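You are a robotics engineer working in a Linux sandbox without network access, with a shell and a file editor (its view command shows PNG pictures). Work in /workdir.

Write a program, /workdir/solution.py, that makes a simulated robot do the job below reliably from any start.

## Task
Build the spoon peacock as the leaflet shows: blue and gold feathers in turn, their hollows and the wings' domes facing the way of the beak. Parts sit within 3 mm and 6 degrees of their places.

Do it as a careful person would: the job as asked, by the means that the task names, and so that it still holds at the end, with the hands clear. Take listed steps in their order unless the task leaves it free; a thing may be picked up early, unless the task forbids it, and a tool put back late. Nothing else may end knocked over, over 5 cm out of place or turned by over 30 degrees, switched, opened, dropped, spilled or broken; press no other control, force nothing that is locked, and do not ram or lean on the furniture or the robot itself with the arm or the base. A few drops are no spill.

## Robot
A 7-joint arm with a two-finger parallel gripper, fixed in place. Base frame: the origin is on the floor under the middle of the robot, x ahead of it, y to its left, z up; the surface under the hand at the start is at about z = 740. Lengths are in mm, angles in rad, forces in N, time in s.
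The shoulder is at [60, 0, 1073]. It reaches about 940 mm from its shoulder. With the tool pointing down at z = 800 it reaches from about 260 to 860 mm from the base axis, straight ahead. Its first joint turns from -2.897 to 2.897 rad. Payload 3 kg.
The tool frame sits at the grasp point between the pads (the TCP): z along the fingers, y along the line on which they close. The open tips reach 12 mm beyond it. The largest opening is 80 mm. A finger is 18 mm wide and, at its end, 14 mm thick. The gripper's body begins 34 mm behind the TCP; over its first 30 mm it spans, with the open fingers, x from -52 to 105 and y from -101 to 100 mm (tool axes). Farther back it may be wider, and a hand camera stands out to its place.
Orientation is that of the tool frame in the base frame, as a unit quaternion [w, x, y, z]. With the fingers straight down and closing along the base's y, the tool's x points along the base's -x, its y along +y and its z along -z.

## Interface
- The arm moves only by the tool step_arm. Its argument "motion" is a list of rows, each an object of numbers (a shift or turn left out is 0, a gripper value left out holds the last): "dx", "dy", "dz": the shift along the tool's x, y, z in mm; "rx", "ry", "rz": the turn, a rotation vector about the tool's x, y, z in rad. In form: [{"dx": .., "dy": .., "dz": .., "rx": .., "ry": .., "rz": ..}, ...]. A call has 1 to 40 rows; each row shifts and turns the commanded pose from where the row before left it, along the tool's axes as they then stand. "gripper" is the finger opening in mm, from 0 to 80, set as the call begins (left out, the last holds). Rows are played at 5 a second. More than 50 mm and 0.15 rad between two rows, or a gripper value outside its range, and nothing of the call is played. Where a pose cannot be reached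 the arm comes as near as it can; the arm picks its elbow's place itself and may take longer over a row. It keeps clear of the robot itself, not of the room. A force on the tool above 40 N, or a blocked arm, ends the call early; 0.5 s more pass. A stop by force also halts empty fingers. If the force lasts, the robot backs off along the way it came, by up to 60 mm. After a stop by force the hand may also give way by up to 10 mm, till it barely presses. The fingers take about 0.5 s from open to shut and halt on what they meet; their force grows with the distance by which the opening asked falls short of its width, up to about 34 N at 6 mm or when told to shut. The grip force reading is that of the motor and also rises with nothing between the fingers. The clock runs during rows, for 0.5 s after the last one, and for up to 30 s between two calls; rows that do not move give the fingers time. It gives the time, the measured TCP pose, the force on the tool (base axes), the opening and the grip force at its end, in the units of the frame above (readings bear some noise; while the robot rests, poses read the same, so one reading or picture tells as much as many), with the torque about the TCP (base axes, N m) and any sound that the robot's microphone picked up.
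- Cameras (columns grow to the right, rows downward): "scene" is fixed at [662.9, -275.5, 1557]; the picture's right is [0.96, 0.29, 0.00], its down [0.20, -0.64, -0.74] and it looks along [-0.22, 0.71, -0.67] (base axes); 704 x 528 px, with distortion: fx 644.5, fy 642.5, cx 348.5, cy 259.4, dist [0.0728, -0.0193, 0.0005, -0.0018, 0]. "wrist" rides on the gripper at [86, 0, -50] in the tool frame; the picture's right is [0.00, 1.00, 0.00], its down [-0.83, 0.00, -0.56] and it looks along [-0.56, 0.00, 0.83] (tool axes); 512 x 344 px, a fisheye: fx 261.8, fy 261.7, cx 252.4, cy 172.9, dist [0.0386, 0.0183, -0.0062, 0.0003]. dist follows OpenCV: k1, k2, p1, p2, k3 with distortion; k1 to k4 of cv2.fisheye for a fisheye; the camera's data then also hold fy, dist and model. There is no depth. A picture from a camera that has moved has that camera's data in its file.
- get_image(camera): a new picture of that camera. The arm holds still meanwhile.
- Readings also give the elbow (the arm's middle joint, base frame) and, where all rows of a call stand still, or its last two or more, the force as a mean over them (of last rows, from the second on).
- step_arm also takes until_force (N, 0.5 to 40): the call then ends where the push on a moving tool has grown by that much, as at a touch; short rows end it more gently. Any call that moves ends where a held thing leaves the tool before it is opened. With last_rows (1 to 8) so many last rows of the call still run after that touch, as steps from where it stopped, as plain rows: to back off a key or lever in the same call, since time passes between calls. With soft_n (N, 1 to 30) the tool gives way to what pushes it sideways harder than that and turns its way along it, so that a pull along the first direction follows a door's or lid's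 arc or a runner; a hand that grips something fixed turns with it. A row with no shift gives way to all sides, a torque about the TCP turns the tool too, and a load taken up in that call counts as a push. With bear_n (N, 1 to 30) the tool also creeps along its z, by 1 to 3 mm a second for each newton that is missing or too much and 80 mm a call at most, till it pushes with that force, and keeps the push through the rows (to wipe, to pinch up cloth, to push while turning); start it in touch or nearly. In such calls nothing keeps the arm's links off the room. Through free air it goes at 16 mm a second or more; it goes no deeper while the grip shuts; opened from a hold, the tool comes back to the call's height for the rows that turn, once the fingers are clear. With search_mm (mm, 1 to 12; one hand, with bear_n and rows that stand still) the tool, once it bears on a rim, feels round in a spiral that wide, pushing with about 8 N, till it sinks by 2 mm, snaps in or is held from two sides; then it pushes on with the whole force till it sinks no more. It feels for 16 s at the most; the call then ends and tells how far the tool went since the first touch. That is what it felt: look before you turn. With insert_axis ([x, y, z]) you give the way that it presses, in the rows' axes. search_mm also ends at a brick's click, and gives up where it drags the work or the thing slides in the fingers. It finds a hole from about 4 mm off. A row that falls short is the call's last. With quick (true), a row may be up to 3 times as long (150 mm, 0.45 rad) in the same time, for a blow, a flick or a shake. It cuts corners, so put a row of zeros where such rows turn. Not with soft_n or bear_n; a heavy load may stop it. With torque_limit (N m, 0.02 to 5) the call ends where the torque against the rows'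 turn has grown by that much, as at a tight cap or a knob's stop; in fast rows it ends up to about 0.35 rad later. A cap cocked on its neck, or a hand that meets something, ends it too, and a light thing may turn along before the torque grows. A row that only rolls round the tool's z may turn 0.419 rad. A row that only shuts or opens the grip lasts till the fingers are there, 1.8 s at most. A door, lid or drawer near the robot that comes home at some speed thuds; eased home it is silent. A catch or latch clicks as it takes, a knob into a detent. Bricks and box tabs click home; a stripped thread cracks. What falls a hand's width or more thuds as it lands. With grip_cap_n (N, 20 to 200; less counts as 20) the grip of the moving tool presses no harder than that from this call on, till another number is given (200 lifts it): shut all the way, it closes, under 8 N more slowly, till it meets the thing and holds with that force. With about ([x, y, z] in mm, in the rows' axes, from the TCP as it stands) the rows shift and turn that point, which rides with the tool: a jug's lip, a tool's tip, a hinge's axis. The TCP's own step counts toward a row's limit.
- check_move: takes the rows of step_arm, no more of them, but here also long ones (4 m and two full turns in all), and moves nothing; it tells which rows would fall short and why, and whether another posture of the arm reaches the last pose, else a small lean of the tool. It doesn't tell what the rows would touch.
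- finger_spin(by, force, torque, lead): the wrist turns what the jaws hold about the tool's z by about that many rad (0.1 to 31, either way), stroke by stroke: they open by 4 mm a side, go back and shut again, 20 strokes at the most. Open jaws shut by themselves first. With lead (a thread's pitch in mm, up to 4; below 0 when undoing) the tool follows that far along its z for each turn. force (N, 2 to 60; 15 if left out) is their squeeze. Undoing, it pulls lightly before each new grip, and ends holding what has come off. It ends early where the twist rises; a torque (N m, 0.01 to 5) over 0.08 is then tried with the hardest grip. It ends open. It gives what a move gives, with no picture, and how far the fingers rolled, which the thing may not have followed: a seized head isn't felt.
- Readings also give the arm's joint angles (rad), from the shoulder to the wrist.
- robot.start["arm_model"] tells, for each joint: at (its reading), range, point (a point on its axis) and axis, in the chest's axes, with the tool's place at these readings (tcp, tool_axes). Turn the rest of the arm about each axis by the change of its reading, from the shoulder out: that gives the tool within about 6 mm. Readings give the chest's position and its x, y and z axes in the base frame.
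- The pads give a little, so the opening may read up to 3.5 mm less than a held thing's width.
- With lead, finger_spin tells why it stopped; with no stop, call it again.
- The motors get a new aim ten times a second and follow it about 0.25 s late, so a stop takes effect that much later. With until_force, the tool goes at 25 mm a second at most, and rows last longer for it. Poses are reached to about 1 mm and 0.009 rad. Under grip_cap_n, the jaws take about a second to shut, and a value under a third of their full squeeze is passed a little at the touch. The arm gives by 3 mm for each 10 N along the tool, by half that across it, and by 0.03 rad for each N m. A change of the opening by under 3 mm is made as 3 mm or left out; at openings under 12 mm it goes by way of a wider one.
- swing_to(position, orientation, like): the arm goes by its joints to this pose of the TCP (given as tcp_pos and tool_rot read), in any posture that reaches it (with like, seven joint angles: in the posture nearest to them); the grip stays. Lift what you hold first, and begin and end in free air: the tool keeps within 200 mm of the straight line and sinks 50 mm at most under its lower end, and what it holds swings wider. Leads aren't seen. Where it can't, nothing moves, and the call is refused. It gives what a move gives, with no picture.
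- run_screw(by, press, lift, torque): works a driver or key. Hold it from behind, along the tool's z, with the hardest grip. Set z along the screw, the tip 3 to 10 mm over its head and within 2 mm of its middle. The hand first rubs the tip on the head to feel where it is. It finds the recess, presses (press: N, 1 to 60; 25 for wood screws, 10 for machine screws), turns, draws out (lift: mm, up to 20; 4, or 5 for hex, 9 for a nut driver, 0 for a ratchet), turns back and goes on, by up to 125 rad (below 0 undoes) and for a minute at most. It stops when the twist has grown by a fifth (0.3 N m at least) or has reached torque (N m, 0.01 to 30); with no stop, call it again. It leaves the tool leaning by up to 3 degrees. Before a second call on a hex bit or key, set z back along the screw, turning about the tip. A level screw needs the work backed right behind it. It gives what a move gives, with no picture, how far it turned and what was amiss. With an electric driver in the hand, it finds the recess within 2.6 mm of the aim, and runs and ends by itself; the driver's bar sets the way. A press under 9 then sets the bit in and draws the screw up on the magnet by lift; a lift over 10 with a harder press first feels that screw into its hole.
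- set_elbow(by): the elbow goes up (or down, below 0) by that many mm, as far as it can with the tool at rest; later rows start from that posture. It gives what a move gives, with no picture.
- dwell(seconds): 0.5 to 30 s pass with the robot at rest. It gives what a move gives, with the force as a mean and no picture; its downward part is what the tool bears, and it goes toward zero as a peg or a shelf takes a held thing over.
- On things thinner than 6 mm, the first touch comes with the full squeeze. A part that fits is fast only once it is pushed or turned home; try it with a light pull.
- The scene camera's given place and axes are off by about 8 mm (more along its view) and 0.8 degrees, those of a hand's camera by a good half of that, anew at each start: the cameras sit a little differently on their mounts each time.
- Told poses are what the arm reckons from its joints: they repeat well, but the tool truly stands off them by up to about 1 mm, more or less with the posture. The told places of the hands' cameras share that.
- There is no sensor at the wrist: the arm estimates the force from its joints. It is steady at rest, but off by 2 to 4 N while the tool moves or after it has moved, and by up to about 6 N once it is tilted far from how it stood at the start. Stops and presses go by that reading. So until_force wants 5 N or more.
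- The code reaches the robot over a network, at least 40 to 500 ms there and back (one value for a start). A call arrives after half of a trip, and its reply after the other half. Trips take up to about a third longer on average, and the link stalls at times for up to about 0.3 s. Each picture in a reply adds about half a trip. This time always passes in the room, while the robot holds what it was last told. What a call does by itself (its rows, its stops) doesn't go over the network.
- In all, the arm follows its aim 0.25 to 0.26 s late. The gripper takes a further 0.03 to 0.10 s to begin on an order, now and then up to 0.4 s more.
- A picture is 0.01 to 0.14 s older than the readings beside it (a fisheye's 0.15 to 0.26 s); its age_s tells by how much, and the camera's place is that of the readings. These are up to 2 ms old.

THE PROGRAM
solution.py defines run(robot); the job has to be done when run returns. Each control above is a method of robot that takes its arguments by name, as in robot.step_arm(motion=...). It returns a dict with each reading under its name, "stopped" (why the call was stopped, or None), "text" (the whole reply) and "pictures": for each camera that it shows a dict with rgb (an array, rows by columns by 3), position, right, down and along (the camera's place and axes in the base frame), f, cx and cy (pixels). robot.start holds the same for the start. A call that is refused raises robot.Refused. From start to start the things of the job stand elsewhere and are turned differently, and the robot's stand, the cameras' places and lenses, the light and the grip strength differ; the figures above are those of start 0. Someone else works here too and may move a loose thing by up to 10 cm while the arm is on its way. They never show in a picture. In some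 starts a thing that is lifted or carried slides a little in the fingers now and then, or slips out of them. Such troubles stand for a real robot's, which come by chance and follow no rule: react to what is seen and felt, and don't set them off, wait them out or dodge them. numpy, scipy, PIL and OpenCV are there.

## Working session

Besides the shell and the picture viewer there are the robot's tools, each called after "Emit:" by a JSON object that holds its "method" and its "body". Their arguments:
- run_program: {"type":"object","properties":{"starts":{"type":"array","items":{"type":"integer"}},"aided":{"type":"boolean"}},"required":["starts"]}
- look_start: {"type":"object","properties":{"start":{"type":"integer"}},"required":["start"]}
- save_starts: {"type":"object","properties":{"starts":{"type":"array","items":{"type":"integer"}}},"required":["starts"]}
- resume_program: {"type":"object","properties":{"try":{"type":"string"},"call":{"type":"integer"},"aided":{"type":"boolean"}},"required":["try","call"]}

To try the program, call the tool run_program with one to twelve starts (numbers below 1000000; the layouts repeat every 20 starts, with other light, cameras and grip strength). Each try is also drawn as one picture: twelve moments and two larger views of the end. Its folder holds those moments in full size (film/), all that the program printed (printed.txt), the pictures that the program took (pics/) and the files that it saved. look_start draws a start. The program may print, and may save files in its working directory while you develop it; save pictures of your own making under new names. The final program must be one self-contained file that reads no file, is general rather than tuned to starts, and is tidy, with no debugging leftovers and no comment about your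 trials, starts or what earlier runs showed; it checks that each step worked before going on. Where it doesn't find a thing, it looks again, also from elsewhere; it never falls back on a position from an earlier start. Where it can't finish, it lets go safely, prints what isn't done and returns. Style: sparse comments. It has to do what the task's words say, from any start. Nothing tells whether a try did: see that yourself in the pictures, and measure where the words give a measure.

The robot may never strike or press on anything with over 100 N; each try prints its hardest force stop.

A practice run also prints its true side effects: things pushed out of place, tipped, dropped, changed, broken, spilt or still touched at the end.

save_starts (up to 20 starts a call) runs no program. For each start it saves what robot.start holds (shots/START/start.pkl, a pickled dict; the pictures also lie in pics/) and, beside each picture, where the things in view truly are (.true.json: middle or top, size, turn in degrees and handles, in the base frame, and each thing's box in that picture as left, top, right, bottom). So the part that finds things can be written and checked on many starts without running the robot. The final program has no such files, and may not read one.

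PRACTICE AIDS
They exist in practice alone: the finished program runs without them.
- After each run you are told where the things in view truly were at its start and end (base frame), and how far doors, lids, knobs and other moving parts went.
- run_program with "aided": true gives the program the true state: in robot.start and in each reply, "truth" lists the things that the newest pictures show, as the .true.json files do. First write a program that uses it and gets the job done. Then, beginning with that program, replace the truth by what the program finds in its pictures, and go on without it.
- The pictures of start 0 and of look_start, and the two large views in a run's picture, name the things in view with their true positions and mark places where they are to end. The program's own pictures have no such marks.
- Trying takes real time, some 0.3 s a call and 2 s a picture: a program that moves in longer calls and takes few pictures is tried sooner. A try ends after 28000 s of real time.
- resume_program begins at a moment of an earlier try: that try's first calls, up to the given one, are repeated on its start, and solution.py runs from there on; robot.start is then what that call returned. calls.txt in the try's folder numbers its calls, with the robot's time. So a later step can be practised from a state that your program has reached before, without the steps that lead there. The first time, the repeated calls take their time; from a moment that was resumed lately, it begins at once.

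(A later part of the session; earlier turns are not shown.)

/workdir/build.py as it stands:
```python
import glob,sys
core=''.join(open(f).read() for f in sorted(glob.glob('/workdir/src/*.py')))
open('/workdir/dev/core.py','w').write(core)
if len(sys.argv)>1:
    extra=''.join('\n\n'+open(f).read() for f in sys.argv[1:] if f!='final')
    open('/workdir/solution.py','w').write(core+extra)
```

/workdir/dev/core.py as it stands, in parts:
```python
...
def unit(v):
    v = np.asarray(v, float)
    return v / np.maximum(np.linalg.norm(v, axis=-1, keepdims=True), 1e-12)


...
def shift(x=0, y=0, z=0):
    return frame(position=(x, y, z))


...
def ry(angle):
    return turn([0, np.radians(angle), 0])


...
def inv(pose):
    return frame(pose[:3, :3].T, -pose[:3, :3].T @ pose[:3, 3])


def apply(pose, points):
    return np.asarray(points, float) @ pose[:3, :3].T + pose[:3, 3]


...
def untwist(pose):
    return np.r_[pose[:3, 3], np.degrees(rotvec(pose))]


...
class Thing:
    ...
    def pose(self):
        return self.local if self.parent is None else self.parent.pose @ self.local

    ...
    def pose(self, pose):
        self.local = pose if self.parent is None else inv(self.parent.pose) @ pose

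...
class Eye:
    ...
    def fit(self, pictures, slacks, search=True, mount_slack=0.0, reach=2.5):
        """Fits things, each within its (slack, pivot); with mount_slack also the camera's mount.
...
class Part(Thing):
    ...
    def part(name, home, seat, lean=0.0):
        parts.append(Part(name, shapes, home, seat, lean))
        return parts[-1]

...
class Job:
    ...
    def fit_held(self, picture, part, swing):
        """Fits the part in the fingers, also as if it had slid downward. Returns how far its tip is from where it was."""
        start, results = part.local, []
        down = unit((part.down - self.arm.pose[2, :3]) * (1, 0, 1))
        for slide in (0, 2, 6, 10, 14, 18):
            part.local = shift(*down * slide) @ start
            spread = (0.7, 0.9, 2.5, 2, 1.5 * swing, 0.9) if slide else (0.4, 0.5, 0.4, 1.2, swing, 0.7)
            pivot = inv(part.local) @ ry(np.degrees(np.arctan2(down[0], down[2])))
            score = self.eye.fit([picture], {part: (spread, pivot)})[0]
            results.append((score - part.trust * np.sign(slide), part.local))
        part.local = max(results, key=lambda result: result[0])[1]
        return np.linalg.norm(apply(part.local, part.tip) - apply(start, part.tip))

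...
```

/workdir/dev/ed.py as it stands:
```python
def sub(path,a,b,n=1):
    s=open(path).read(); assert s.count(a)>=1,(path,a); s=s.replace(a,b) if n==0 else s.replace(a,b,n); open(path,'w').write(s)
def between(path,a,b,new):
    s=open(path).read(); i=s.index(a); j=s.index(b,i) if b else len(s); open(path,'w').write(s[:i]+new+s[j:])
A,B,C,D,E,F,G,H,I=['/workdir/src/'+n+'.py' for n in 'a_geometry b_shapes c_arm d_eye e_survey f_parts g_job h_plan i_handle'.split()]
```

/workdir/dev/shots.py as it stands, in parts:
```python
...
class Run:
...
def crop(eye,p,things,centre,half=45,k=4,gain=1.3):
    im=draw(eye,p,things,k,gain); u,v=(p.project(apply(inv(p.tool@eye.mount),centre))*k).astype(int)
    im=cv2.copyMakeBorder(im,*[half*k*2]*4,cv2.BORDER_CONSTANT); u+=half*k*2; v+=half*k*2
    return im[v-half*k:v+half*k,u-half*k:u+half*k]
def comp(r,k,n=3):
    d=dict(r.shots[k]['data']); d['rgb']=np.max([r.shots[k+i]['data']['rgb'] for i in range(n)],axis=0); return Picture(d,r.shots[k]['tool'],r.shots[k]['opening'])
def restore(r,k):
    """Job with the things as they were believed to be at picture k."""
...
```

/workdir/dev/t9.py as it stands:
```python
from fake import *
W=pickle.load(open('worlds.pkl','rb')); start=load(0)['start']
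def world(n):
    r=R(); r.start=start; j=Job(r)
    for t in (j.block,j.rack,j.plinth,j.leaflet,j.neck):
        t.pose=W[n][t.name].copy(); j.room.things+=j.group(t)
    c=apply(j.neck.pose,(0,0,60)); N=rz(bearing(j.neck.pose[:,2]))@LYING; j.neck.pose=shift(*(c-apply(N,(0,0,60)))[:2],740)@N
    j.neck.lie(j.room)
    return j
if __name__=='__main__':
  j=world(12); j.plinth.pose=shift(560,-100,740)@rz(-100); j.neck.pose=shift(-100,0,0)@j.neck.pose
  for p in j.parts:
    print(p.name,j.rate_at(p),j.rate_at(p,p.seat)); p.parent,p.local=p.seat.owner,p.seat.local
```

```bash
cd /workdir && python build.py && cd dev && time python t72.py 2>&1 | tail -70
```

```text
183 [735.3 233.1 763.2] 16 [0.   0.   0.   0.   0.27 0.36 0.   0.   0.37 0.   0.   0.  ] [(60, False), (18, np.True_), (22, np.True_)]
186 [762.2 176.5 761.5] 18 [0.   0.51 0.   0.   0.   0.   0.23 0.35 0.   0.   0.37 0.   0.   0.  ] [(60, False), (22, np.True_), (20, np.True_)]
189 [726.3 122.6 762.1] 15 [0.   0.   0.18 0.   0.   0.   0.38 0.   0.   0.   0.  ] [(60, False), (20, np.True_), (18, np.True_)]
192 [753.5 135.4 761.4] 18 [0.   0.   0.   0.   0.   0.   0.   0.   0.38 0.   0.   0.   0.   0.  ] [(60, False), (22, np.True_), (20, np.True_)]
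195 [730.  113.3 761.9] 14 [0.   0.   0.   0.   0.   0.5  0.55 0.   0.   0.  ] [(60, False), (18, np.True_), (22, np.True_)]
198 [766.7 154.6 761.3] 18 [0.   0.42 0.   0.   0.   0.   0.1  0.   0.   0.   0.38 0.   0.   0.  ] [(60, False), (22, np.True_), (20, np.True_)]
241 [744.9 127.5 740.7] 11 [0.   0.   0.08 0.37 0.37 0.37 0.  ] [(60, False), (22, np.True_), (15, np.True_)]
244 [741.2 117.5 741.6] 11 [0.   0.   0.08 0.37 0.37 0.37 0.07] [(60, False), (21, np.True_), (15, np.True_)]
247 [737.5 108.8 742.6] 19 [0.   0.34 0.45 0.45 0.   0.   0.   0.11 0.3  0.37 0.37 0.37 0.2  0.   0.  ] [(60, False), (25, np.True_), (22, np.True_)]
250 [678.5 137.5 742.8] 16 [0.   0.39 0.44 0.44 0.   0.14 0.34 0.37 0.37 0.37 0.   0.  ] [(60, False), (25, np.True_), (22, np.True_)]
253 [701.4 114.2 742.3] 7 [0.   0.12 0.37] [(60, False), (12, np.True_), (12, np.True_)]
290 [546.3 316.  742.7] 18 [0. 0. 0. 0. 0. 0. 0. 0. 0. 0. 0. 0. 0. 0.] [(60, False), (22, np.True_), (20, np.True_)]
171 55 [-16.28  12.1   50.48]
  0 [ 0. -1. 60.] 34.6 down [-0.    0.5  -0.87] cam [ 0.   -0.87 -0.5 ] sight -0.11 [0.   1.   0.93 0.  ]
  1 [ 0. -1. 60.] 34.6 down [-0.    0.64 -0.77] cam [ 0.   -0.77 -0.64] sight -0.16 [0.   0.89 0.8  0.  ]
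  2 [ 0.  -1.  62.5] 34 down [-0.    0.37 -0.93] cam [ 0.   -0.93 -0.37] sight -0.09 [0.   0.8  0.91 0.  ]
  3 [ 0.  -3.7 60. ] 8.5 down [ 0. -0. -1.] cam [1. 0. 0.] sight 0.04 [0. 0. 1. 0.]
  4 [ 0.  -3.7 60. ] 8.5 down [ 0.  0. -1.] cam [-1.  0.  0.] sight 0.04 [0. 0. 1. 0.]
  5 [  0.   -15.02  21.79] 8.0 down [-0.    0.78  0.63] cam [-0.   -0.63  0.78] sight 0.51 [0.   0.   0.   0.58]
  6 [  0.   -14.84  19.67] 8.0 down [-0.    0.68  0.73] cam [-0.   -0.73  0.68] sight 0.51 [0.   0.   0.   0.58]
  7 [  0.   -14.53  18.17] 8.0 down [ 0.    0.91 -0.4 ] cam [ 0.   -0.4  -0.91] sight 0.18 [0.   0.17 0.   0.63]
  8 [  0.   -15.01  21.6 ] 8.0 down [ 0.   0.8 -0.6] cam [ 0.  -0.6 -0.8] sight 0.17 [0.   0.45 0.   0.61]
  9 [  0.   -14.92  23.73] 8.0 down [ 0.    0.71 -0.71] cam [ 0.   -0.71 -0.71] sight 0.17 [0.   0.61 0.   0.65]
  10 [  0.   -11.51  11.77] 8.0 down [0.   1.   0.02] cam [-0.   -0.02  1.  ] sight 0.37 [0.26 0.   0.   0.47]
  11 [  0.   -14.47  15.25] 8.0 down [-0.    0.9   0.44] cam [ 0.   -0.44  0.9 ] sight 0.43 [0.37 0.   0.   0.47]
  12 [  0.   -14.81  11.8 ] 8.0 down [-0.    0.78  0.63] cam [-0.   -0.63  0.78] sight 0.44 [0.   0.   0.   0.47]
  13 [ -0.   -14.64   9.67] 8.0 down [-0.    0.68  0.73] cam [-0.   -0.73  0.68] sight 0.44 [0.   0.   0.   0.47]
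  14 [ -0.   -11.51  11.77] 8.0 down [0.   1.   0.02] cam [ 0.    0.02 -1.  ] sight 0.24 [0.38 0.   0.   0.47]
  15 [  0.   -14.33   8.17] 8.0 down [ 0.    0.91 -0.4 ] cam [ 0.   -0.4  -0.91] sight 0.26 [0.   0.   0.   0.47]
  16 [  0.   -14.81  11.6 ] 8.0 down [ 0.   0.8 -0.6] cam [ 0.  -0.6 -0.8] sight 0.26 [0.   0.   0.   0.47]
  17 [  0.   -14.72  13.74] 8.0 down [ 0.    0.71 -0.71] cam [ 0.   -0.71 -0.71] sight 0.25 [0.   0.39 0.   0.47]
247 55 [-16.28  12.1   50.48]
  0 [ 0. -1. 60.] 34.6 down [-0.    0.5  -0.87] cam [ 0.   -0.87 -0.5 ] sight -0.11 [0.   1.   0.93 0.  ]
  1 [ 0. -1. 60.] 34.6 down [-0.    0.64 -0.77] cam [ 0.   -0.77 -0.64] sight -0.16 [0.   0.89 0.8  0.  ]
  2 [ 0.  -1.  62.5] 34 down [-0.    0.37 -0.93] cam [ 0.   -0.93 -0.37] sight -0.09 [0.   0.8  0.91 0.  ]
  3 [ 0.  -3.7 60. ] 8.5 down [ 0. -0. -1.] cam [1. 0. 0.] sight 0.04 [0. 0. 1. 0.]
  4 [ 0.  -3.7 60. ] 8.5 down [ 0.  0. -1.] cam [-1.  0.  0.] sight 0.04 [0. 0. 1. 0.]
  5 [  0.   -15.79  25.09] 8.0 down [0.   0.89 0.45] cam [ 0.   -0.45  0.89] sight 0.48 [0.34 0.   0.   0.63]
  6 [  0.   -16.11  21.64] 8.0 down [0.   0.77 0.64] cam [ 0.   -0.64  0.77] sight 0.5 [0.45 0.   0.   0.64]
  7 [  0.   -15.91  19.51] 8.0 down [0.   0.67 0.74] cam [ 0.   -0.74  0.67] sight 0.51 [0.45 0.   0.   0.63]
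  8 [ -0.   -15.59  18.01] 8.0 down [ 0.    0.92 -0.4 ] cam [ 0.   -0.4  -0.92] sight 0.18 [0.   0.16 0.   0.63]
  9 [  0.   -16.1   21.44] 8.0 down [ 0.    0.81 -0.59] cam [ 0.   -0.59 -0.81] sight 0.17 [0.   0.43 0.   0.67]
  10 [  0.   -16.03  23.57] 8.0 down [ 0.    0.71 -0.7 ] cam [ 0.   -0.7  -0.71] sight 0.17 [0.   0.62 0.   0.69]
  11 [  0.   -12.52  11.64] 8.0 down [0.   1.   0.03] cam [ 0.   -0.03  1.  ] sight 0.36 [0.11 0.   0.   0.51]
  12 [ -0.   -15.51  15.1 ] 8.0 down [0.   0.89 0.45] cam [ 0.   -0.45  0.89] sight 0.43 [0.3  0.   0.   0.53]
  13 [  0.   -15.82  11.64] 8.0 down [0.   0.77 0.64] cam [ 0.   -0.64  0.77] sight 0.44 [0.37 0.   0.   0.53]
  14 [  0.   -15.63   9.52] 8.0 down [0.   0.67 0.74] cam [ 0.   -0.74  0.67] sight 0.44 [0.37 0.   0.   0.53]
  15 [  0.   -12.52  11.64] 8.0 down [0.   1.   0.03] cam [ 0.    0.03 -1.  ] sight 0.23 [0.37 0.   0.   0.51]
  16 [  0.   -15.3    8.02] 8.0 down [ 0.    0.92 -0.4 ] cam [ 0.   -0.4  -0.92] sight 0.26 [0.2  0.   0.   0.52]
  17 [  0.   -15.82  11.45] 8.0 down [ 0.    0.81 -0.59] cam [ 0.   -0.59 -0.81] sight 0.25 [0.   0.   0.   0.52]
  18 [  0.   -15.74  13.58] 8.0 down [ 0.    0.71 -0.7 ] cam [ 0.   -0.7  -0.71] sight 0.25 [0.   0.38 0.   0.52]
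290 55 [-16.28  12.1   50.48]
  0 [ 0. -1. 60.] 34.6 down [-0.    0.5  -0.87] cam [ 0.   -0.87 -0.5 ] sight -0.11 [0.   1.   0.93 0.  ]
  1 [ 0. -1. 60.] 34.6 down [-0.    0.64 -0.77] cam [ 0.   -0.77 -0.64] sight -0.16 [0.   0.89 0.8  0.  ]
  2 [ 0.  -1.  62.5] 34 down [-0.    0.37 -0.93] cam [ 0.   -0.93 -0.37] sight -0.09 [0.   0.91 0.91 0.  ]
  3 [ 0.  -3.7 60. ] 8.5 down [ 0. -0. -1.] cam [1. 0. 0.] sight 0.04 [0. 0. 1. 0.]
  4 [ 0.  -3.7 60. ] 8.5 down [ 0.  0. -1.] cam [-1.  0.  0.] sight 0.04 [0. 0. 1. 0.]
  5 [  0.   -14.95  21.89] 8.0 down [-0.    0.78  0.63] cam [-0.   -0.63  0.78] sight 0.51 [0.   0.   0.   0.58]
  6 [  0.   -14.79  19.76] 8.0 down [-0.    0.68  0.73] cam [ 0.   -0.73  0.68] sight 0.51 [0.   0.   0.   0.58]
  7 [  0.   -14.49  18.26] 8.0 down [ 0.    0.91 -0.41] cam [ 0.   -0.41 -0.91] sight 0.18 [0.   0.18 0.   0.56]
  8 [  0.   -14.95  21.7 ] 8.0 down [ 0.   0.8 -0.6] cam [ 0.  -0.6 -0.8] sight 0.17 [0.   0.45 0.   0.65]
  9 [ -0.   -14.85  23.83] 8.0 down [ 0.    0.7  -0.71] cam [ 0.   -0.71 -0.7 ] sight 0.17 [0.   0.61 0.   0.65]
  10 [ -0.   -11.51  11.84] 8.0 down [-0.    1.    0.01] cam [-0.   -0.01  1.  ] sight 0.37 [0.   0.   0.   0.47]
  11 [  0.   -14.45  15.34] 8.0 down [-0.    0.9   0.43] cam [-0.   -0.43  0.9 ] sight 0.43 [0.   0.   0.   0.49]
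  12 [  0.   -14.82  11.9 ] 8.0 down [-0.    0.78  0.63] cam [-0.   -0.63  0.78] sight 0.44 [0.   0.   0.   0.49]
  13 [  0.   -14.65   9.77] 8.0 down [-0.    0.68  0.73] cam [ 0.   -0.73  0.68] sight 0.44 [0.   0.   0.   0.49]
  14 [  0.   -11.51  11.84] 8.0 down [-0.    1.    0.01] cam [ 0.    0.01 -1.  ] sight 0.24 [0.   0.   0.   0.47]
  15 [  0.   -14.35   8.27] 8.0 down [ 0.    0.91 -0.41] cam [ 0.   -0.41 -0.91] sight 0.26 [0.   0.   0.   0.49]
  16 [  0.   -14.81  11.7 ] 8.0 down [ 0.   0.8 -0.6] cam [ 0.  -0.6 -0.8] sight 0.25 [0.   0.   0.   0.49]
  17 [  0.   -14.71  13.83] 8.0 down [ 0.    0.7  -0.71] cam [ 0.   -0.71 -0.7 ] sight 0.25 [0.   0.39 0.   0.49]
real	0m16.155s
user	0m22.760s
sys	0m0.172s
```

```bash
cd /workdir && grep -n "wing\|tang" src/b_shapes.py && sed -n 95,166p src/b_shapes.py && cat dev/shots.py && cat dev/dbg.py
```

```text
69:        self.points, self.tangents, self.left, self.right = np.split(edges[:, :12], 4, axis=1)
72:        self.lengths = self.lengths * np.where(np.abs(self.points / (4.1, 1.1, 2.1)).max(1) < 1, 4, 1)  # a tang's tip counts more
107:    def tang(length):
125:        "feather": Shape([np.vstack([tang(20), box(2.35, 1, (90, 91))]), bowl(14, 23.8, 112, 6.1)]),
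126:        "tang": Shape([tang(18)], 0.5),
131:        "wing": Shape([tang(25), bowl(18.1, 29, 53, -8.1)]),
132:        "neck": Shape([tang(21), egg((8.3, 10.6, 7.4), (0, -5.5, 81.4)), socket(shift(0, -4, 102), 17),
134:        "crest": Shape([tang(28)] + [s for x, z in ((-11, 46), (0, 48), (11, 46))
            hidden[near] |= np.where(b < a, t, 0).max(1).clip(0) < np.where(b > a, t, 1).min(1).clip(None, 1)
        return hidden

    def outline(self, eye):
        """Indices of the edge points that show from eye."""
        sight = unit(eye - self.points)
        a, b = (self.left * sight).sum(1), (self.right * sight).sum(1)
        shown = np.flatnonzero(((a > 0) != (b > 0)) | (self.crease & (a > 0.1) & (b > 0.1)))
        return shown[~self.hides(self.points[shown], eye, self.owner[shown])]


def make_shapes():
    def tang(length):
        return np.vstack([box(2.6, 0.5, (0, 0.1)), box(4, 1, (2, length))])

    def socket(pose, length):
        return apply(pose, box(6.3, 3.45, (-length, 0)))

    fan_rim = [(54.6 * np.sin(a), y, 54.6 * np.cos(a))
               for a in np.radians(np.arange(-63, 64, 18)) for y in (-3.85, 3.85)]
    spine = np.c_[np.linspace(3.5, 3, 11), (0.2, -1.7, -2.6, -2.4, -0.3, 2.3, 3.9, 4.4, 4.2, 2.1, -2.3),
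                  (20, 25, 29, 33, 39, 46, 52, 57, 62, 68, 76)]
    pins = [lathe([(3, 28), (3, 79), (2, 80)]) + (x, -16, 0) for x in (-12, 12)]
    pegs = [lathe([(3, 20), (3, 30)], 8) + (x, 50, 0) for x in (-77, -53)]
    return {
        "leaflet": Shape([apply(rx(60), box(210, (0, 297), (-1, 0))), box(210, (0, 150), (0, 1))], 12, 14),
        "block": Shape([box(105, 100, (0, 20)), box((40, 50), (65, 75), (20, 50))] + pegs, 5, 9),
        "rack": Shape([box(100, 65, (0, 20))], 5, 9),
        "plinth": Shape([box(69.55, 54.55, (0, 27.6)), box(5, (33, 43), (28, 68))] + pins, 2.5, 6),
        "fan": Shape([np.array(fan_rim + [(0, -3.85, -4.8), (0, 3.85, -4.8)]), box(7.3, 7.3, (-28, 2.4))]),
        "feather": Shape([np.vstack([tang(20), box(2.35, 1, (90, 91))]), bowl(14, 23.8, 112, 6.1)]),
        "tang": Shape([tang(18)], 0.5),
        "tube": Shape([lathe([(5.85, 0), (5.85, 34)])]),
        "body": Shape([egg((23, 34.8, 18), (0, 0, 36.2), 28), socket(shift(0, -21.9, 70), 24)]
                      + [socket(shift(28.3 * s, 12.1, 62.5) @ ry(45 * s), 24) for s in (-1, 1)]
                      + [lathe([(5.5, 0), (5.5, 25)]) + (x, 0, 0) for x in (-12, 12)]),
        "wing": Shape([tang(25), bowl(18.1, 29, 53, -8.1)]),
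        "neck": Shape([tang(21), egg((8.3, 10.6, 7.4), (0, -5.5, 81.4)), socket(shift(0, -4, 102), 17),
                       rod((0, -13, 80.4), (0, -29.4, 79.1), 3.2, 0.3)] + strap(spine, 1.9), seams=False),
        "crest": Shape([tang(28)] + [s for x, z in ((-11, 46), (0, 48), (11, 46))
                                     for s in (egg(2.5, (x, 0, z), 10), rod((x / 5, 0, 27), (x, 0, z), 1.1))], 1.0, 3),
    }


def lowest(shape, pose):
    return apply(pose, shape.corners)[:, 2].min()


class Thing:
    """A shape whose pose is kept relative to what carries it."""

    def __init__(self, name, shape, parent=None, local=EYE):
        self.name, self.shape, self.parent, self.local = name, shape, parent, local

    @property
    def pose(self):
        return self.local if self.parent is None else self.parent.pose @ self.local

    @pose.setter
    def pose(self, pose):
        self.local = pose if self.parent is None else inv(self.parent.pose) @ pose

    def rest_on(self, parent):
        pose, self.parent = self.pose, parent
        self.pose = pose

    def stack(self):
        """This thing and those that bear it, from the lowest up."""
        return (self.parent.stack() if isinstance(self.parent, Thing) else []) + [self]

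    def rides(self, other):
        return any(other in (thing, thing.parent) for thing in self.stack())
from fake import *
import glob
class Run:
    def __init__(s,n):
        d=glob.glob(f'/workdir/runs/{n}*')[0]; f=open(d+'/shots.pkl','rb'); s.start=pickle.load(f); s.shots=[]
        while True:
            try: s.shots.append(pickle.load(f))
            except EOFError: break
        s.room,s.arm,s.eye=setup(s.start)
    def pic(s,k):
        p=s.shots[k]; P=Picture(p['data'],p['tool'],p['opening']); P.n=k; return P
    def scene(s,k):
        p=s.shots[k]; s.arm.reading=p['read']; s.eye.mount=p['mount']; s.room.things[:]=[]
        for n,P,held in p['things']:
            t=Thing(n,S[n.split()[-1]],None,P)
            if held: t.rest_on(s.arm); s.held=t
            s.room.things.append(t)
    def get(s,n,at=None):
        at=s.arm.pose[:3,3] if at is None else at
        return min([t for t in s.room.things if n in t.name],key=lambda t:np.linalg.norm(apply(t.pose,t.shape.corners.mean(0))-at))
def crop(eye,p,things,centre,half=45,k=4,gain=1.3):
    im=draw(eye,p,things,k,gain); u,v=(p.project(apply(inv(p.tool@eye.mount),centre))*k).astype(int)
    im=cv2.copyMakeBorder(im,*[half*k*2]*4,cv2.BORDER_CONSTANT); u+=half*k*2; v+=half*k*2
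    return im[v-half*k:v+half*k,u-half*k:u+half*k]
def comp(r,k,n=3):
    d=dict(r.shots[k]['data']); d['rgb']=np.max([r.shots[k+i]['data']['rgb'] for i in range(n)],axis=0); return Picture(d,r.shots[k]['tool'],r.shots[k]['opening'])
def restore(r,k):
    """Job with the things as they were believed to be at picture k."""
    rb=R(); rb.start=r.start; j=Job(rb); p=r.shots[k]; j.arm.reading=p['read']; j.arm.aim=j.arm.pose; j.eye.mount=p['mount']; j.eye.doubt=0
    pool=[j.block,j.rack,j.plinth,j.leaflet]+list(j.parts)
    for n,P,held in p['things']:
        t=next(t for t in pool if t.name==n); pool.remove(t); t.parent=None; t.local=P; j.room.things.append(t)
        if held: t.rest_on(j.arm); j.arm.held=t
    j.room.stakes=[c for b in (j.block,j.rack,j.plinth) for c in apply(b.pose,b.shape.corners[:8])]+list(apply(j.leaflet.pose,[(-210,0,0),(210,0,0)]))
    for t in j.parts:
        if t.parent is None and t.place is not None and t in j.room.things:
            for pl in [q.seat for q in j.parts if q.kind==t.kind]+j.perches(j.neck)+[q.home for q in j.parts if q.home]+[t.place]:
                if np.linalg.norm((pl.pose-t.pose)[:3,3])<5 and pl.pose[:3,0]@t.pose[:3,0]>0: t.place=pl; t.rest_on(pl.owner); t.rest=t.local; break
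    return j
def plan_view(j,path='/workdir/v/a.png',extra=(),scale=1.0):
    """Top view of the believed world."""
    pts=[apply(t.pose,t.shape.skin) for t in j.room.things]; allp=np.vstack(pts); lo=allp.min(0)-40; hi=allp.max(0)+40
    im=np.full((int((hi[0]-lo[0])*scale),int((hi[1]-lo[1])*scale),3),255,np.uint8)
    for P,c in [(p,None) for p in pts]+[(np.atleast_2d(e),(0,0,255)) for e in extra]:
        for p in P[np.argsort(P[:,2])]:
            h=np.clip((p[2]-740)/200,0,1); cv2.circle(im,(int((hi[1]-p[1])*scale),int((hi[0]-p[0])*scale)),1,c or (int(200*(1-h)),int(150*h+40),int(255*h*.5)),-1)
    cv2.imwrite(path,im); return im
import pickle, time, traceback, zlib, builtins
np.set_printoptions(precision=1,suppress=True,linewidth=220)
def rig(robot):
    j=Job(robot); a=j.arm; log=open('log.txt','w'); out=open('shots.pkl','wb'); st=dict(n=0,calls=0,truth=[],t0=time.time())
    pickle.dump(robot.start,out)
    def say(*x): builtins.print(f"{a.reading['time']:6.1f} c{st['calls']}",*x,file=log,flush=True)
    j.say=say; j.st=st
    for name in ('step_arm','get_image','set_elbow','dwell','swing_to'):
        def mk(f,name):
            def g(**k):
                r=f(**k); st['calls']+=1
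                if r.get('truth'): st['truth']=r['truth']
                if name=='step_arm':
                    odd=[l for l in r['text'].split('\n') if 'sound' in l or 'heard' in l or 'out of reach' in l]
                    if r['stopped'] or odd: say('   !',r['stopped'],str(odd)[:200],'F',r['force'],'open',r['opening'])
                return r
            return g
        setattr(robot,name,mk(getattr(robot,name),name))
    look=j.eye.look
    def look2():
        p=look(); p.n=st['n']; st['n']+=1
        pickle.dump(dict(data=p.lens,tool=p.tool,opening=p.opening,truth=st['truth'],mount=j.eye.mount,read={k:v for k,v in a.reading.items() if k!='pictures'},calls=st['calls'],
            things=[(t.name,t.pose,t.rides(a)) for t in j.room.things]),out); out.flush(); return p
    j.eye.look=look2
    fit=j.eye.fit
    def fit2(pictures,slacks,*x,**k):
        b={t:t.local for t in slacks}; r=fit(pictures,slacks,*x,**k)
        if len(pictures)<5 and not st.get('mute'): say('   fit',[getattr(p,'n','c') for p in pictures],*[f'{t.name} {s:.2f} {untwist(inv(b[t])@t.local)}' for t,s in zip(slacks,r)])
        return r
    j.eye.fit=fit2
    push=j.push
    def push2(part,place):
        refit=j.refit
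        def refit2(*x,**k):
            r=refit(*x,**k); say('     at',part.offset(place),'F',place.pose[:3,:3].T@a.force); return r
        j.refit=refit2
        try: return push(part,place)
        finally: del j.refit
    j.push=push2
    def truth(t):
        c=apply(t.pose,(t.shape.corners.min(0)+t.shape.corners.max(0))/2); T=[x for x in st['truth'] if t.name in x['name']]
        if not T: return ''
        x=min(T,key=lambda x:np.linalg.norm(c-x['centre'])); return f"truth {apply(inv(j.plinth.pose),x['centre'])} off {t.pose[:3,:3].T@(x['centre']-c)} tilt {x['tilt']} vs {np.degrees(np.arccos(t.pose[2,2].clip(-1,1))):.1f}"
    j.truth=truth
    def wrap(o,name,after=None):
        f=getattr(o,name)
        def g(*x,**k):
            say(name,*[getattr(v,'name','') for v in x]); r=f(*x,**k)
            if after: after(r,*x)
            return r
        setattr(o,name,g)
    def state(p): return dict(parts=[(q.name,getattr(q.parent,'name',None),q.local) for q in j.parts])
    wrap(j,'survey'); wrap(j,'calibrate'); wrap(j,'find',lambda r,t,*x:say('  ',untwist(t.pose),truth(t)))
    wrap(j,'lay'); wrap(j,'press'); wrap(j,'withdraw'); wrap(j,'rake',lambda r,t:say('   raked to',t.pose[:3,3])); wrap(j,'unload'); wrap(j,'look_over')
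    seize=a.seize
    def seize2(t,w):
        r=seize(t,w)
        if not r: say('   open',a.opening,'not',w)
        return r
    a.seize=seize2
    wrap(j,'set_plinth',lambda r:say('  ',untwist(j.plinth.pose)))
    wrap(j,'plan',lambda r,p,*x:say('   grip',p.grips.index(r[0]),'to',getattr(r[1].owner,'name',None),untwist(r[1].local)) if r else say('   grip none'))
    wrap(j,'take',lambda r,t,g:say('   open',a.opening,'err',untwist(t.local@g.pose),'q',np.array(a.reading['joint angles']),'F',a.force))
    wrap(j,'inspect',lambda r,p:say('  ',truth(p),'open',a.opening,'vs grip',untwist(p.local@st['grip'].pose)))
    creep=a.creep
    def creep2(goals,point=(0,0,0),**k):
        go=a.go; tr=[]
        def go2(g,**kk):
            r=go(g,**kk); G=goals[min(len(tr),len(goals)-1)]; tr.append(G[:3,:3].T@(apply(G,point)-apply(a.pose,point))); return r
        a.go=go2
        try: r=creep(goals,point,**k)
        finally: del a.go
        say('   creep',*tr); return r
    a.creep=creep2
    def muted(name):
        f=getattr(j,name)
        def g(*x):
            st['mute']=1
            try: r=f(*x)
            finally: st['mute']=0
            say('   ',name,np.round(r,2)); return r
        setattr(j,name,g)
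    muted('study'); muted('fit_held')
    fl=j.find_lying
    def fl2(p,spot):
        st['mute']=1; n=st['n']
        try: r=fl(p,spot)
        finally: st['mute']=0
        keep=p.pose; p.pose=r[1]; say('   lying',n,spot,round(r[0],2),r[1][2,:3],truth(p)); p.pose=keep; return r
    j.find_lying=fl2
    travel=a.travel
    def travel2(goal):
        try: travel(goal)
        except Trouble as e:
            pickle.dump(dict(goal=goal,aim=a.aim,read={k:v for k,v in a.reading.items() if k!='pictures'},mount=j.eye.mount,things=[(t.name,t.pose,t.rides(a)) for t in j.room.things]),open(f"route{st['calls']}.pkl",'wb')); raise
        e=untwist(inv(a.aim)@a.pose)
        if np.linalg.norm(e[:3])>1.2: say('   drift',e)
    a.travel=travel2
    attempt=j.attempt
    def attempt2(step,*x,**k):
        def step2(*x):
            try: step(*x)
            except Trouble as e: say('TROUBLE',type(e).__name__,e,[f.name for f in traceback.extract_tb(e.__traceback__) if f.name not in('g','step2')],a.pose[:3,3]); raise
        return attempt(step2,*x,**k)
    j.attempt=attempt2
    take=j.take
    def take2(t,g): st['grip']=g; return take(t,g)
    j.take=take2
    wrap(j,'insert',lambda r,p,pl,m:say('  ',untwist(inv(pl.pose)@p.pose),'q',np.array(a.reading['joint angles']),'F',a.force))
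    wrap(j,'study',lambda r,t:say('  ',t.offset(t.place) if getattr(t,'place',None) else '',truth(t)))
    seen=Counter()
    def quiet(*x):
        t=' '.join(map(str,x)); seen[t]+=1
        if seen[t]==1 and len(seen)<7 or t.startswith(('Not in','The pea','seated','Trace')): builtins.print(t[-330:])
    globals()['print']=quiet
    return j
def guarded(j,f):
    try: f()
    except Exception as e:
        j.say(traceback.format_exc()); print('Trace',traceback.format_exc()[-300:])
    print('seated',sum(j.seated(p) for p in j.parts),'real',round(time.time()-j.st['t0']),'pictures',j.st['n'])
```

```bash
cd /workdir && grep -n "wing" runs/031_start116/log.txt | sed -n 1,45p | cut -c1-230; cat dev/simdrop.py
```

```text
272: 627.7 c387 plan wing 
274: 627.7 c387 take wing 
275: 632.7 c390    fit [131] block 0.74 [ 0.   0.1 -0.3  0.1 -0.  -0.1] wing 0.70 [ 0.1 -0.1 -0.2 -0.3 -0.1 -0.2]
276: 635.0 c392    fit [131, 132] block 0.70 [-0.   0.3  0.1  0.  -0.  -0. ] wing 0.72 [ 0.1 -0.1  0.   0.  -0.1 -0.3]
280: 642.5 c397 insert wing  
288: 658.2 c409 withdraw wing 
289: 660.2 c410 TROUBLE Trouble the wing did not go in ['advance', 'insert'] [529.9 366.5 926.5]
290: 660.2 c410 inspect wing
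292: 670.2 c416    fit ['c'] wing 0.67 [ 0.   0.1 -0.  -0.3 -0.   0.2]
293: 670.2 c416    fit ['c'] wing 0.68 [-0.  -0.2 -0.  -0.2  0.   0. ]
295: 670.2 c416 plan wing 
297: 670.2 c416 insert wing  
309: 686.8 c428 withdraw wing 
310: 688.9 c429 TROUBLE Trouble the wing did not go in ['advance', 'insert'] [529.1 367.  924.7]
311: 688.9 c429 inspect wing
313: 697.8 c435    fit ['c'] wing 0.64 [-0.  -0.2 -0.  -0.2  0.   0. ]
315: 697.8 c435 plan wing 
317: 697.8 c435 insert wing  
324: 709.2 c443 withdraw wing 
325: 711.1 c444 TROUBLE Trouble the wing did not go in ['advance', 'insert'] [769.9 148.7 846. ]
326: 711.1 c444 inspect wing
328: 718.5 c450    fit ['c'] wing 0.67 [-0. -0. -0. -0.  0.  0.]
330: 718.5 c450 plan wing 
332: 718.5 c450 insert wing  
338: 734.0 c460 withdraw wing 
339: 736.0 c461 TROUBLE Trouble the wing did not go in ['advance', 'insert'] [526.  371.1 923.6]
340: 736.0 c461 inspect wing
342: 744.9 c467    fit ['c'] wing 0.66 [-0. -0. -0. -0.  0.  0.]
344: 744.9 c467 plan wing 
346: 744.9 c467 insert wing  
348: 751.7 c469 TROUBLE Trouble the wing seems to have slid in the fingers ['advance', 'insert'] [529.5 368.5 926.8]
349: 751.7 c469 inspect wing
351: 760.8 c475    fit ['c'] wing 0.60 [ 0.   0.1  0.  -0.   0.   0.4]
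352: 760.8 c475    fit ['c'] wing 0.61 [-0.2 -2.5 -0.1 -2.3  0.2  0.1]
354: 760.8 c475 plan wing 
356: 760.8 c475 insert wing  
361: 775.6 c485 TROUBLE Slipped the wing slipped out of the fingers ['advance', 'insert', 'push2', 'push', 'go', 'play'] [769.4 149.1 821. ]
362: 775.6 c485 find wing 
363: 775.6 c485 study wing
368: 805.4 c501 plan wing 
370: 805.4 c501 rake wing
373: 832.1 c508 find wing 
376: 842.3 c514 plan wing 
378: 842.3 c514 rake wing
381: 871.7 c521 find wing 
from sim import *
import io,contextlib
def trial(n,kind,seed):
    rnd=np.random.default_rng(seed); j=make(n); w=world(n)
    if n not in cache:
        with contextlib.redirect_stdout(io.StringIO()): j.attempt(j.set_plinth); j.attempt(j.park,j.neck); j.take_stock()
        cache[n]=(j.plinth.pose,j.neck.pose)
    j=make(n); j.survey(); j.plinth.pose,j.neck.pose=cache[n]; j.neck.lie(j.room); j.room.things.append(j.neck); j.stale=False; j.eye.doubt=0; j.order_feathers()
    part=rnd.choice([p for p in j.parts if p.kind==kind])
    for p in j.parts[:j.parts.index(part)]: p.stand(p.seat)
    a,b=part.pose[:2,3],part.seat.pose[:2,3]; j.room.things.remove(part); cloud=cKDTree(j.room.cloud()); part.rest_on(None)
    while True:
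        spot=a+(b-a)*rnd.uniform()+rnd.normal(size=2)*55
        pose=shift(*spot,760)@rz(rnd.uniform(0,360))@RESTS[kind][rnd.integers(len(RESTS[kind]))]@shift(*-part.shape.middle)
        pose=j.room.settled(part.shape,pose,36); pts=apply(pose,part.shape.skin)
        if cloud.query(pts+(0,0,8))[0].min()>5 and j.room.outside(spot)<40 and (apply(inv(j.leaflet.pose),pts)[:,1].max()<0): break
    part.pose=pose; j.row.clear(); failures=0
    with contextlib.redirect_stdout(io.StringIO()):
        for k in range(STEPS):
            if j.seated(part): break
            held=j.arm.held; worked=j.attempt(j.advance,part,failures); failures=0 if worked else 1 if j.arm.held is not held else failures+1
    row=[x for k,x in enumerate(j.row) if not k or x!=j.row[k-1]]
    return j,part,pose,row
cache={}; STEPS=12
if __name__=='__main__':
  for n in map(int,sys.argv[3:]):
    for kind in sys.argv[1].split(','):
        seed=n*100+int(sys.argv[2]); j,part,pose,row=trial(n,kind,seed+len(kind))
        c=apply(pose,part.shape.middle)
        print(n,kind[:2],'ok ' if j.seated(part) else 'BAD',apply(inv(j.plinth.pose),c).round().astype(int),*row[:9],flush=True)
```

```bash
cd /workdir && sed -n 272,312p runs/031_start116/log.txt | cut -c1-250
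cat > dev/t73.py <<'E'
from shots import *
import sys
np.set_printoptions(precision=1,suppress=True,linewidth=200)
def fit_held(j,picture,part,swing,tw,show):
    start, results = part.local, []
    down = unit((part.down - j.arm.pose[2, :3]) * (1, 0, 1))
    for slide in (0, 2, 6, 10, 14, 18):
        part.local = shift(*down * slide) @ start
        spread = (0.7, 0.9, 2.5, 2, 1.5 * swing, tw) if slide else (0.4, 0.5, 0.4, 1.2, swing, 0.7)
        pivot = inv(part.local) @ ry(np.degrees(np.arctan2(down[0], down[2])))
        score = j.eye.fit([picture], {part: (spread, pivot)})[0]
        results.append((score, part.local))
        if show and slide<7: print('   ',tw,slide,round(score,3),untwist(inv(start)@part.local))
    part.local=start
    return max(results,key=lambda r:r[0])[1]
r=Run(sys.argv[1]); ims=[]
for k in map(int,sys.argv[2:]):
    j=restore(r,k+2); p=j.arm.held; p.down=-r.shots[k]['tool'][2,:3]*0+(-(inv(p.local)[:3,:3].T@np.zeros(3))+ (p.local[:3,:3]@(0,0,-1)))
    B=comp(r,k); print(k,r.shots[k]['opening'],untwist(p.local@p.grips[0].pose)); row=[]
    for tw in (0.9,4,7):
        s=p.local; L=fit_held(j,B,p,1.3,tw,True); p.local=L
        j.arm.reading=r.shots[k]['read']
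        row.append(crop(j.eye,B,[p],apply(p.pose,(0,0,35)),70,3)); p.local=s
    ims.append(np.hstack(row))
cv2.imwrite('../v/a.png',np.vstack(ims))
E
cd dev && python t73.py 031_start116 137 145 161
```

```text
 627.7 c387 plan wing 
 627.7 c387    grip 0 to body [16.3 12.1 50.5  0.  45.   0. ]
 627.7 c387 take wing 
 632.7 c390    fit [131] block 0.74 [ 0.   0.1 -0.3  0.1 -0.  -0.1] wing 0.70 [ 0.1 -0.1 -0.2 -0.3 -0.1 -0.2]
 635.0 c392    fit [131, 132] block 0.70 [-0.   0.3  0.1  0.  -0.  -0. ] wing 0.72 [ 0.1 -0.1  0.   0.  -0.1 -0.3]
 639.0 c394    creep [-0.3  0.1  0.4] [0.1 0.3 0.3]
 640.4 c395    open 34.6 err [-0.   0.   0.3  0.   0.  -0. ] q [ 0.2  0.7  0.2  1.9  1.2  0.2 -1.7] F [ 0.   1.5 -1.4]
 642.5 c397    fit [133] block 0.72 [ 0.6  0.2  0.2 -0.  -0.  -0. ]
 642.5 c397 insert wing  
 647.6 c399    fit [134] plinth 0.73 [-0.3  0.2  0.1 -0.   0.  -0.2] body 0.61 [ 0.2  0.3  0.2  1.  -0.1 -0. ]
 647.6 c399     fit_held 0.58
 649.6 c401    fit [134, 135] plinth 0.65 [ 0.3 -0.1  0.1 -0.   0.  -0.1] body 0.60 [ 0.3  0.3  0.3  1.  -0.1  0.1]
 656.1 c407    creep [ 0.4 -0.   0. ] [ 0.3 -0.1 -0.4] [ 0.4 -0.1 -0.2] [ 0.4 -0.1 -0.3] [-0.2  0.4  0.5] [ 0.4 -0.1 -0.3]
 656.1 c408    ! stopped in row 8: the force on the tool changed by as much as was asked; the commanded pose now lies on the row's line, as far along as the tool got [] F [0.9, 2.0, 0.7] open 34.6
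 658.2 c409    fit [136] plinth 0.66 [ 0.1 -0.4  0.1 -0.  -0.   0.2] body 0.58 [ 0.  -0.1  0.2  0.  -0.3  0.5]
 658.2 c409      at [-0.5 -0.  16.9  1.5  0.3  0. ] F [-1.3  1.9 -0.3]
 658.2 c409 withdraw wing 
 660.2 c410 TROUBLE Trouble the wing did not go in ['advance', 'insert'] [529.9 366.5 926.5]
 660.2 c410 inspect wing
 670.2 c416     fit_held 3.17
 670.2 c416    fit ['c'] wing 0.67 [ 0.   0.1 -0.  -0.3 -0.   0.2]
 670.2 c416    fit ['c'] wing 0.68 [-0.  -0.2 -0.  -0.2  0.   0. ]
 670.2 c416    truth [-17.7 280.4 174.7] off [ 0.9 -0.7 -0.4] tilt 5 vs 3.9 open 33.9 vs grip [-0.1  0.5  2.5  0.4  3.7 -0.8]
 670.2 c416 plan wing 
 670.2 c416    grip 5 to body [16.3 12.1 50.5  0.  45.   0. ]
 670.2 c416 insert wing  
 677.2 c418    fit [140] plinth 0.55 [-3.   0.3 -0.4 -0.   0.   0.2] body 0.45 [ 0.1  0.  -0.4 -0.3  1.2  0.2]
 679.0 c420    fit [140, 141] plinth 0.66 [ 2.8 -0.2  0.1 -0.   0.  -0.4] body 0.57 [ 0.1  0.3  0.2  1.1 -0.1  0.6]
 681.7 c422    creep [ 0.2 -0.1  0.4] [-0.1  0.   0.2]
 683.8 c424    fit [142] plinth 0.66 [ 0.2 -0.3  0.3  0.  -0.   0.2] body 0.57 [ 0.1  0.2  0.2  1.  -0.4  0.6]
 683.8 c424      at [ 0.2  0.4 14.   0.3  0.6 -0.2] F [-0.5  3.5  4.5]
 683.8 c425    ! stopped in row 4: the force on the tool changed by as much as was asked; the commanded pose now lies on the row's line, as far along as the tool got [] F [2.1, 2.4, 0.2] open 33.9
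 685.4 c426    fit [143] plinth 0.69 [-4.2  0.6  0.1  0.  -0.   0.5] body 0.56 [ 0.2  0.2  0.3  0.5 -0.1  1.1]
 685.4 c426      at [ 1.8 -0.9 13.4  1.3  0.3 -0.5] F [-0.7  3.1 -0.4]
 685.4 c427    ! stopped in row 3: the force on the tool changed by as much as was asked; the commanded pose now lies on the row's line, as far along as the tool got [] F [2.4, 3.0, 0.7] open 33.9
 686.8 c428    fit [144] plinth 0.69 [-0.  -0.2  0.1 -0.  -0.   0. ] body 0.56 [-0.   0.1  0.1  0.1 -0.2  1.1]
 686.8 c428      at [ 1.9 -1.1 13.7  1.6  0.4 -0.3] F [-1.3  3.7 -0.2]
 686.8 c428 withdraw wing 
 688.9 c429 TROUBLE Trouble the wing did not go in ['advance', 'insert'] [529.1 367.  924.7]
 688.9 c429 inspect wing
 697.8 c435     fit_held 1.39
137 33.9 [-0.  -0.   0.3  0.   0.   0. ]
    0.9 0 0.59 [ 0.2 -3.1 -1.4 -2.9 -0.3  0.2]
    0.9 2 0.638 [ 0.3 -2.6 -1.8 -3.2 -0.8  0.3]
    0.9 6 0.629 [ 0.3 -2.4 -1.9 -2.9 -0.8  0.2]
    4 0 0.59 [ 0.2 -3.1 -1.4 -2.9 -0.3  0.2]
    4 2 0.718 [ 0.4  0.5 -2.  -0.3 -0.7  8.7]
    4 6 0.714 [ 0.4  0.5 -2.  -0.3 -0.7  8.8]
    7 0 0.59 [ 0.2 -3.1 -1.4 -2.9 -0.3  0.2]
    7 2 0.717 [ 0.4  0.5 -2.  -0.3 -0.7  9.4]
    7 6 0.716 [ 0.4  0.5 -2.  -0.3 -0.7  9.5]
145 33.9 [-0.1  0.5  2.5  0.4  3.7 -0.8]
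    0.9 0 0.666 [-0.9  0.6  0.9  0.5  0.8  0.3]
    0.9 2 0.678 [-0.9  0.1  1.1 -0.2  0.8  0.6]
    0.9 6 0.684 [-0.9  0.3  1.   0.   0.8  0.6]
    4 0 0.65 [-0.9  0.6  0.8  0.5  0.8  0.2]
    4 2 0.751 [-1.   0.1  1.1 -0.1  1.2  7.1]
    4 6 0.758 [-1.   0.3  1.   0.   1.3  8.1]
    7 0 0.65 [-0.9  0.6  0.8  0.5  0.8  0.2]
    7 2 0.763 [-1.   0.4  0.9  0.1  1.4  9. ]
    7 6 0.765 [-1.   0.4  0.9  0.2  1.4  9.1]
161 33.4 [-0.9  0.7  1.8 -0.7  4.4 -1.5]
    0.9 0 0.554 [ 0.4  0.4 -0.  -0.  -0.6  0.4]
    0.9 2 0.581 [ 0.3  0.4  0.1 -0.6 -0.5  0.6]
    0.9 6 0.549 [ 0.3  1.8 -0.8  1.1  0.1  0.1]
    4 0 0.554 [ 0.4  0.4 -0.  -0.  -0.6  0.4]
    4 2 0.738 [ 0.2  0.5  0.  -0.3  0.   9.1]
    4 6 0.711 [ 0.5  4.5 -0.5  3.4 -0.4  9.8]
    7 0 0.554 [ 0.4  0.4 -0.  -0.  -0.6  0.4]
    7 2 0.728 [ 0.2  0.6 -0.  -0.2  0.2 10.8]
    7 6 0.715 [ 0.5  4.9 -0.7  3.8 -0.3 11.4]
```

```bash
cd /workdir && PYTHONPATH=dev python - <<'E'
from ed import *
sub(I,'''        down = unit((part.down - self.arm.pose[2, :3]) * (1, 0, 1))
''','''        down = unit((part.down - self.arm.pose[2, :3]) * (1, 0, 1))
        roll = 6 if self.arm.width > 20 else 0.9  # A bowl that is held by its rim can roll.
''')
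sub(I,'1.5 * swing, 0.9) if slide','1.5 * swing, roll) if slide')
E
python build.py; cd dev; export OMP_NUM_THREADS=1 OPENBLAS_NUM_THREADS=1
(timeout 550 python simdrop.py wing 1 0 2 4 6 8 10 12 14 16 18 > a.txt 2>&1 & timeout 550 python simdrop.py wing 1 1 3 5 7 9 11 13 15 17 19 > b.txt 2>&1; wait); cat a.txt b.txt; cat sim.py
```

```text
0 wi ok  [152 -16   3] wi10>T wi9
2 wi ok  [ 97 -46   6] wi14>T wi9>r wi0
4 wi ok  [ 154 -204   20] wi8>T wi8>r wi0
6 wi BAD [ 52 -41  31] RAKE
8 wi ok  [ 161 -131   23] RAKE wi11>T wi8
10 wi ok  [-26  86  31] pl RAKE wi8>r wi2
12 wi ok  [231  29   6] wi17>T wi8>r wi2
14 wi BAD [ 47 -24  31] RAKE !the wing lies out of t@raking! RAKE !the wing lies out of t@raking! RAKE !the wing lies out of t@raking! RAKE !the wing lies out of t@raking! RAKE
16 wi ok  [116 -58   6] pl RAKE wi6>T wi9>b wi0
18 wi ok  [  43 -110    3] wi7>T wi9
1 wi ok  [152 -44  23] pl RAKE wi5>T wi9
3 wi ok  [142  -2   6] pl wi6>T wi9>r wi0
5 wi ok  [149 -13  26] pl wi8>b wi0
7 wi ok  [224 126  23] RAKE wi10>T wi9
9 wi ok  [ 71 -94  22] pl wi11>T wi9>b wi0
11 wi ok  [  25 -107    6] wi9>r wi0
13 wi ok  [180  56  25] wi8>r wi0
15 wi ok  [ 41 115   6] pl RAKE wi8>r wi2
17 wi ok  [ 20 -90  27] pl wi6
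19 wi ok  [  35 -124    3] wi6>T wi9
"""Offline kinematic stand-in: perfect eye, min-norm arm."""
from t9 import *
import traceback, collections
class Fake:
    def __init__(s):
        s.start=start; s.chain=Chain(start); s.q=np.array(start['joint angles']); s.open=80.; s.t=0.; s.width=0; s.calls=0
        s.cmd=s.chain.forward(s.q[None])[0][0]; s.short=0; s.gap=(99,''); s.job=None
    def read(s,text=''):
        P=s.cmd; x,y,z,w=Rotation.from_matrix(P[:3,:3]).as_quat()
        return {'time':s.t,'tcp_pos':P[:3,3].tolist(),'tool_rot':[w,x,y,z],'force':[0,0,0],'opening':s.open,'joint angles':s.q.tolist(),'stopped':None,'text':text}
    def step_arm(s,motion,gripper=None,until_force=None):
        s.calls+=1; s.t+=0.8+0.2*len(motion); assert 1<=len(motion)<=40
        if gripper is not None: assert 0<=gripper<=80; s.open=max(gripper,s.width if gripper==0 else 0)
        a=s.job.arm; cloud=s.job.room.cloud(a.carried()); load=a.load()
        for r in motion:
            d=np.array([r[k] for k in ('dx','dy','dz')]); w=np.array([r[k] for k in ('rx','ry','rz')])
            assert np.linalg.norm(d)<=50 and np.linalg.norm(w)<=0.15,(d,w)
            goal=s.cmd@shift(*d)@turn(w); L=line(s.cmd,goal,10,3); q=s.chain.follow(s.q,np.array(L+[goal]*4))
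            if q is None or np.linalg.norm((s.chain.forward(q[-1:])[0][0]-goal)[:3,3])>3:
                s.short+=1; s.log('SHORT',s.q); return s.read('out of reach')
            s.q,s.cmd=q[-1],goal
            if s.watch:
                g=s.job.room.clearance([goal],s.open,cloud,s.chain.balls(q[-1:]),load)[0]
                if g<s.gap[0]: s.gap=(g,s.doing)
        return s.read()
    def set_elbow(s,by):
        s.calls+=1; s.t+=1; s.q=s.chain.solve(s.cmd[None],s.q)[0][0]; return s.read()
def make(n,verbose=False):
    w=world(n); rb=Fake(); rb.start=dict(start,**{k:v for k,v in rb.read().items()}); j=Job(rb); rb.job=j; rb.watch=False; rb.doing=''; j.rb=rb
    j.row=[]; rb.log=lambda *x:(j.row.append(x[0]),verbose and print(*x))
    j.true={}; j.looks=0
    def look(): j.looks+=1; p=R(); p.rgb=start['pictures']['wrist']['rgb']; p.lens=start['pictures']['wrist']; return p
    j.eye.look=look; j.eye.score=lambda *x:0.9; j.eye.fit=lambda P,sl,*a,**k:[0.9]*len(sl)
    def survey():
        j.surveys+=1; j.sweep(((520,-24,(-45,-15,15,45)),(700,-10,(-32,0,32))))
        if j.plinth not in j.room.things:
            for t,u in zip((j.block,j.rack,j.plinth,j.leaflet),(w.block,w.rack,w.plinth,w.leaflet)): t.pose=u.pose; j.room.things+=j.group(t)
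            j.neck.pose=w.neck.pose; j.calibrate()
            j.room.stakes=[c for b in (j.block,j.rack,j.plinth) for c in apply(b.pose,b.shape.corners[:8])]+list(apply(j.leaflet.pose,[(-210,0,0),(210,0,0)]))
        return []
    j.survey=survey
    def find(part,pictures):
        part.pose=j.true.pop(part,part.pose); j.look_at(apply(part.pose,part.shape.middle),200,((0,-30),(50,-10),(-50,-10))); part.lie(j.room); j.room.things.append(part)
    j.find=find
    take=j.take
    def take2(t,g):
        rb.width=g.width-.5; rb.doing=t.name; j.row.append(t.name.split()[-1][:2]+(str(t.grips.index(g)) if hasattr(t,'grips') else '')); take(t,g)
    j.take=take2
    travel=j.arm.travel
    def travel2(g):
        rb.watch=True
        try: travel(g)
        finally: rb.watch=False
    j.arm.travel=travel2
    rake=j.rake
    def rake2(p): j.row.append('RAKE'); rb.width=0; rake(p); p.pose=j.room.settled(p.shape,p.pose,20)
    j.rake=rake2
    lg=j.let_go
    def let_go(p,pl):
        if pl is not p.seat: j.row[-1]+='>'+(pl.owner.name[0] if pl.owner else 'T')
        lg(p,pl)
    j.let_go=let_go
    attempt=j.attempt
    def attempt2(step,*x,**k):
        def step2(*x):
            try: step(*x)
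            except Trouble as e:
                j.row.append('!'+str(e)[:22]+'@'+[f.name for f in traceback.extract_tb(e.__traceback__) if f.name not in('g','step2','travel','travel2','find','__init__')][-1]+'!'); raise
        return attempt(step2,*x,**k)
    j.attempt=attempt2
    return j
if __name__=='__main__':
    import io,contextlib
    for n in map(int,sys.argv[1:]):
        j=make(n); t0=time.time()
        with contextlib.redirect_stdout(io.StringIO()): j.build(); j.finish()
        P=j.plinth.pose
        print(n,'seated',sum(j.seated(p) for p in j.parts),f'r{np.hypot(*P[:2,3]):.0f} mv{np.linalg.norm((P-W[n]["plinth"])[:2,3]):.0f} t{j.rb.t:.0f} c{j.rb.calls} p{j.looks} cpu{time.time()-t0:.0f} gap {j.rb.gap[0]:.1f} {j.rb.gap[1]} |',*j.row,flush=True)
```

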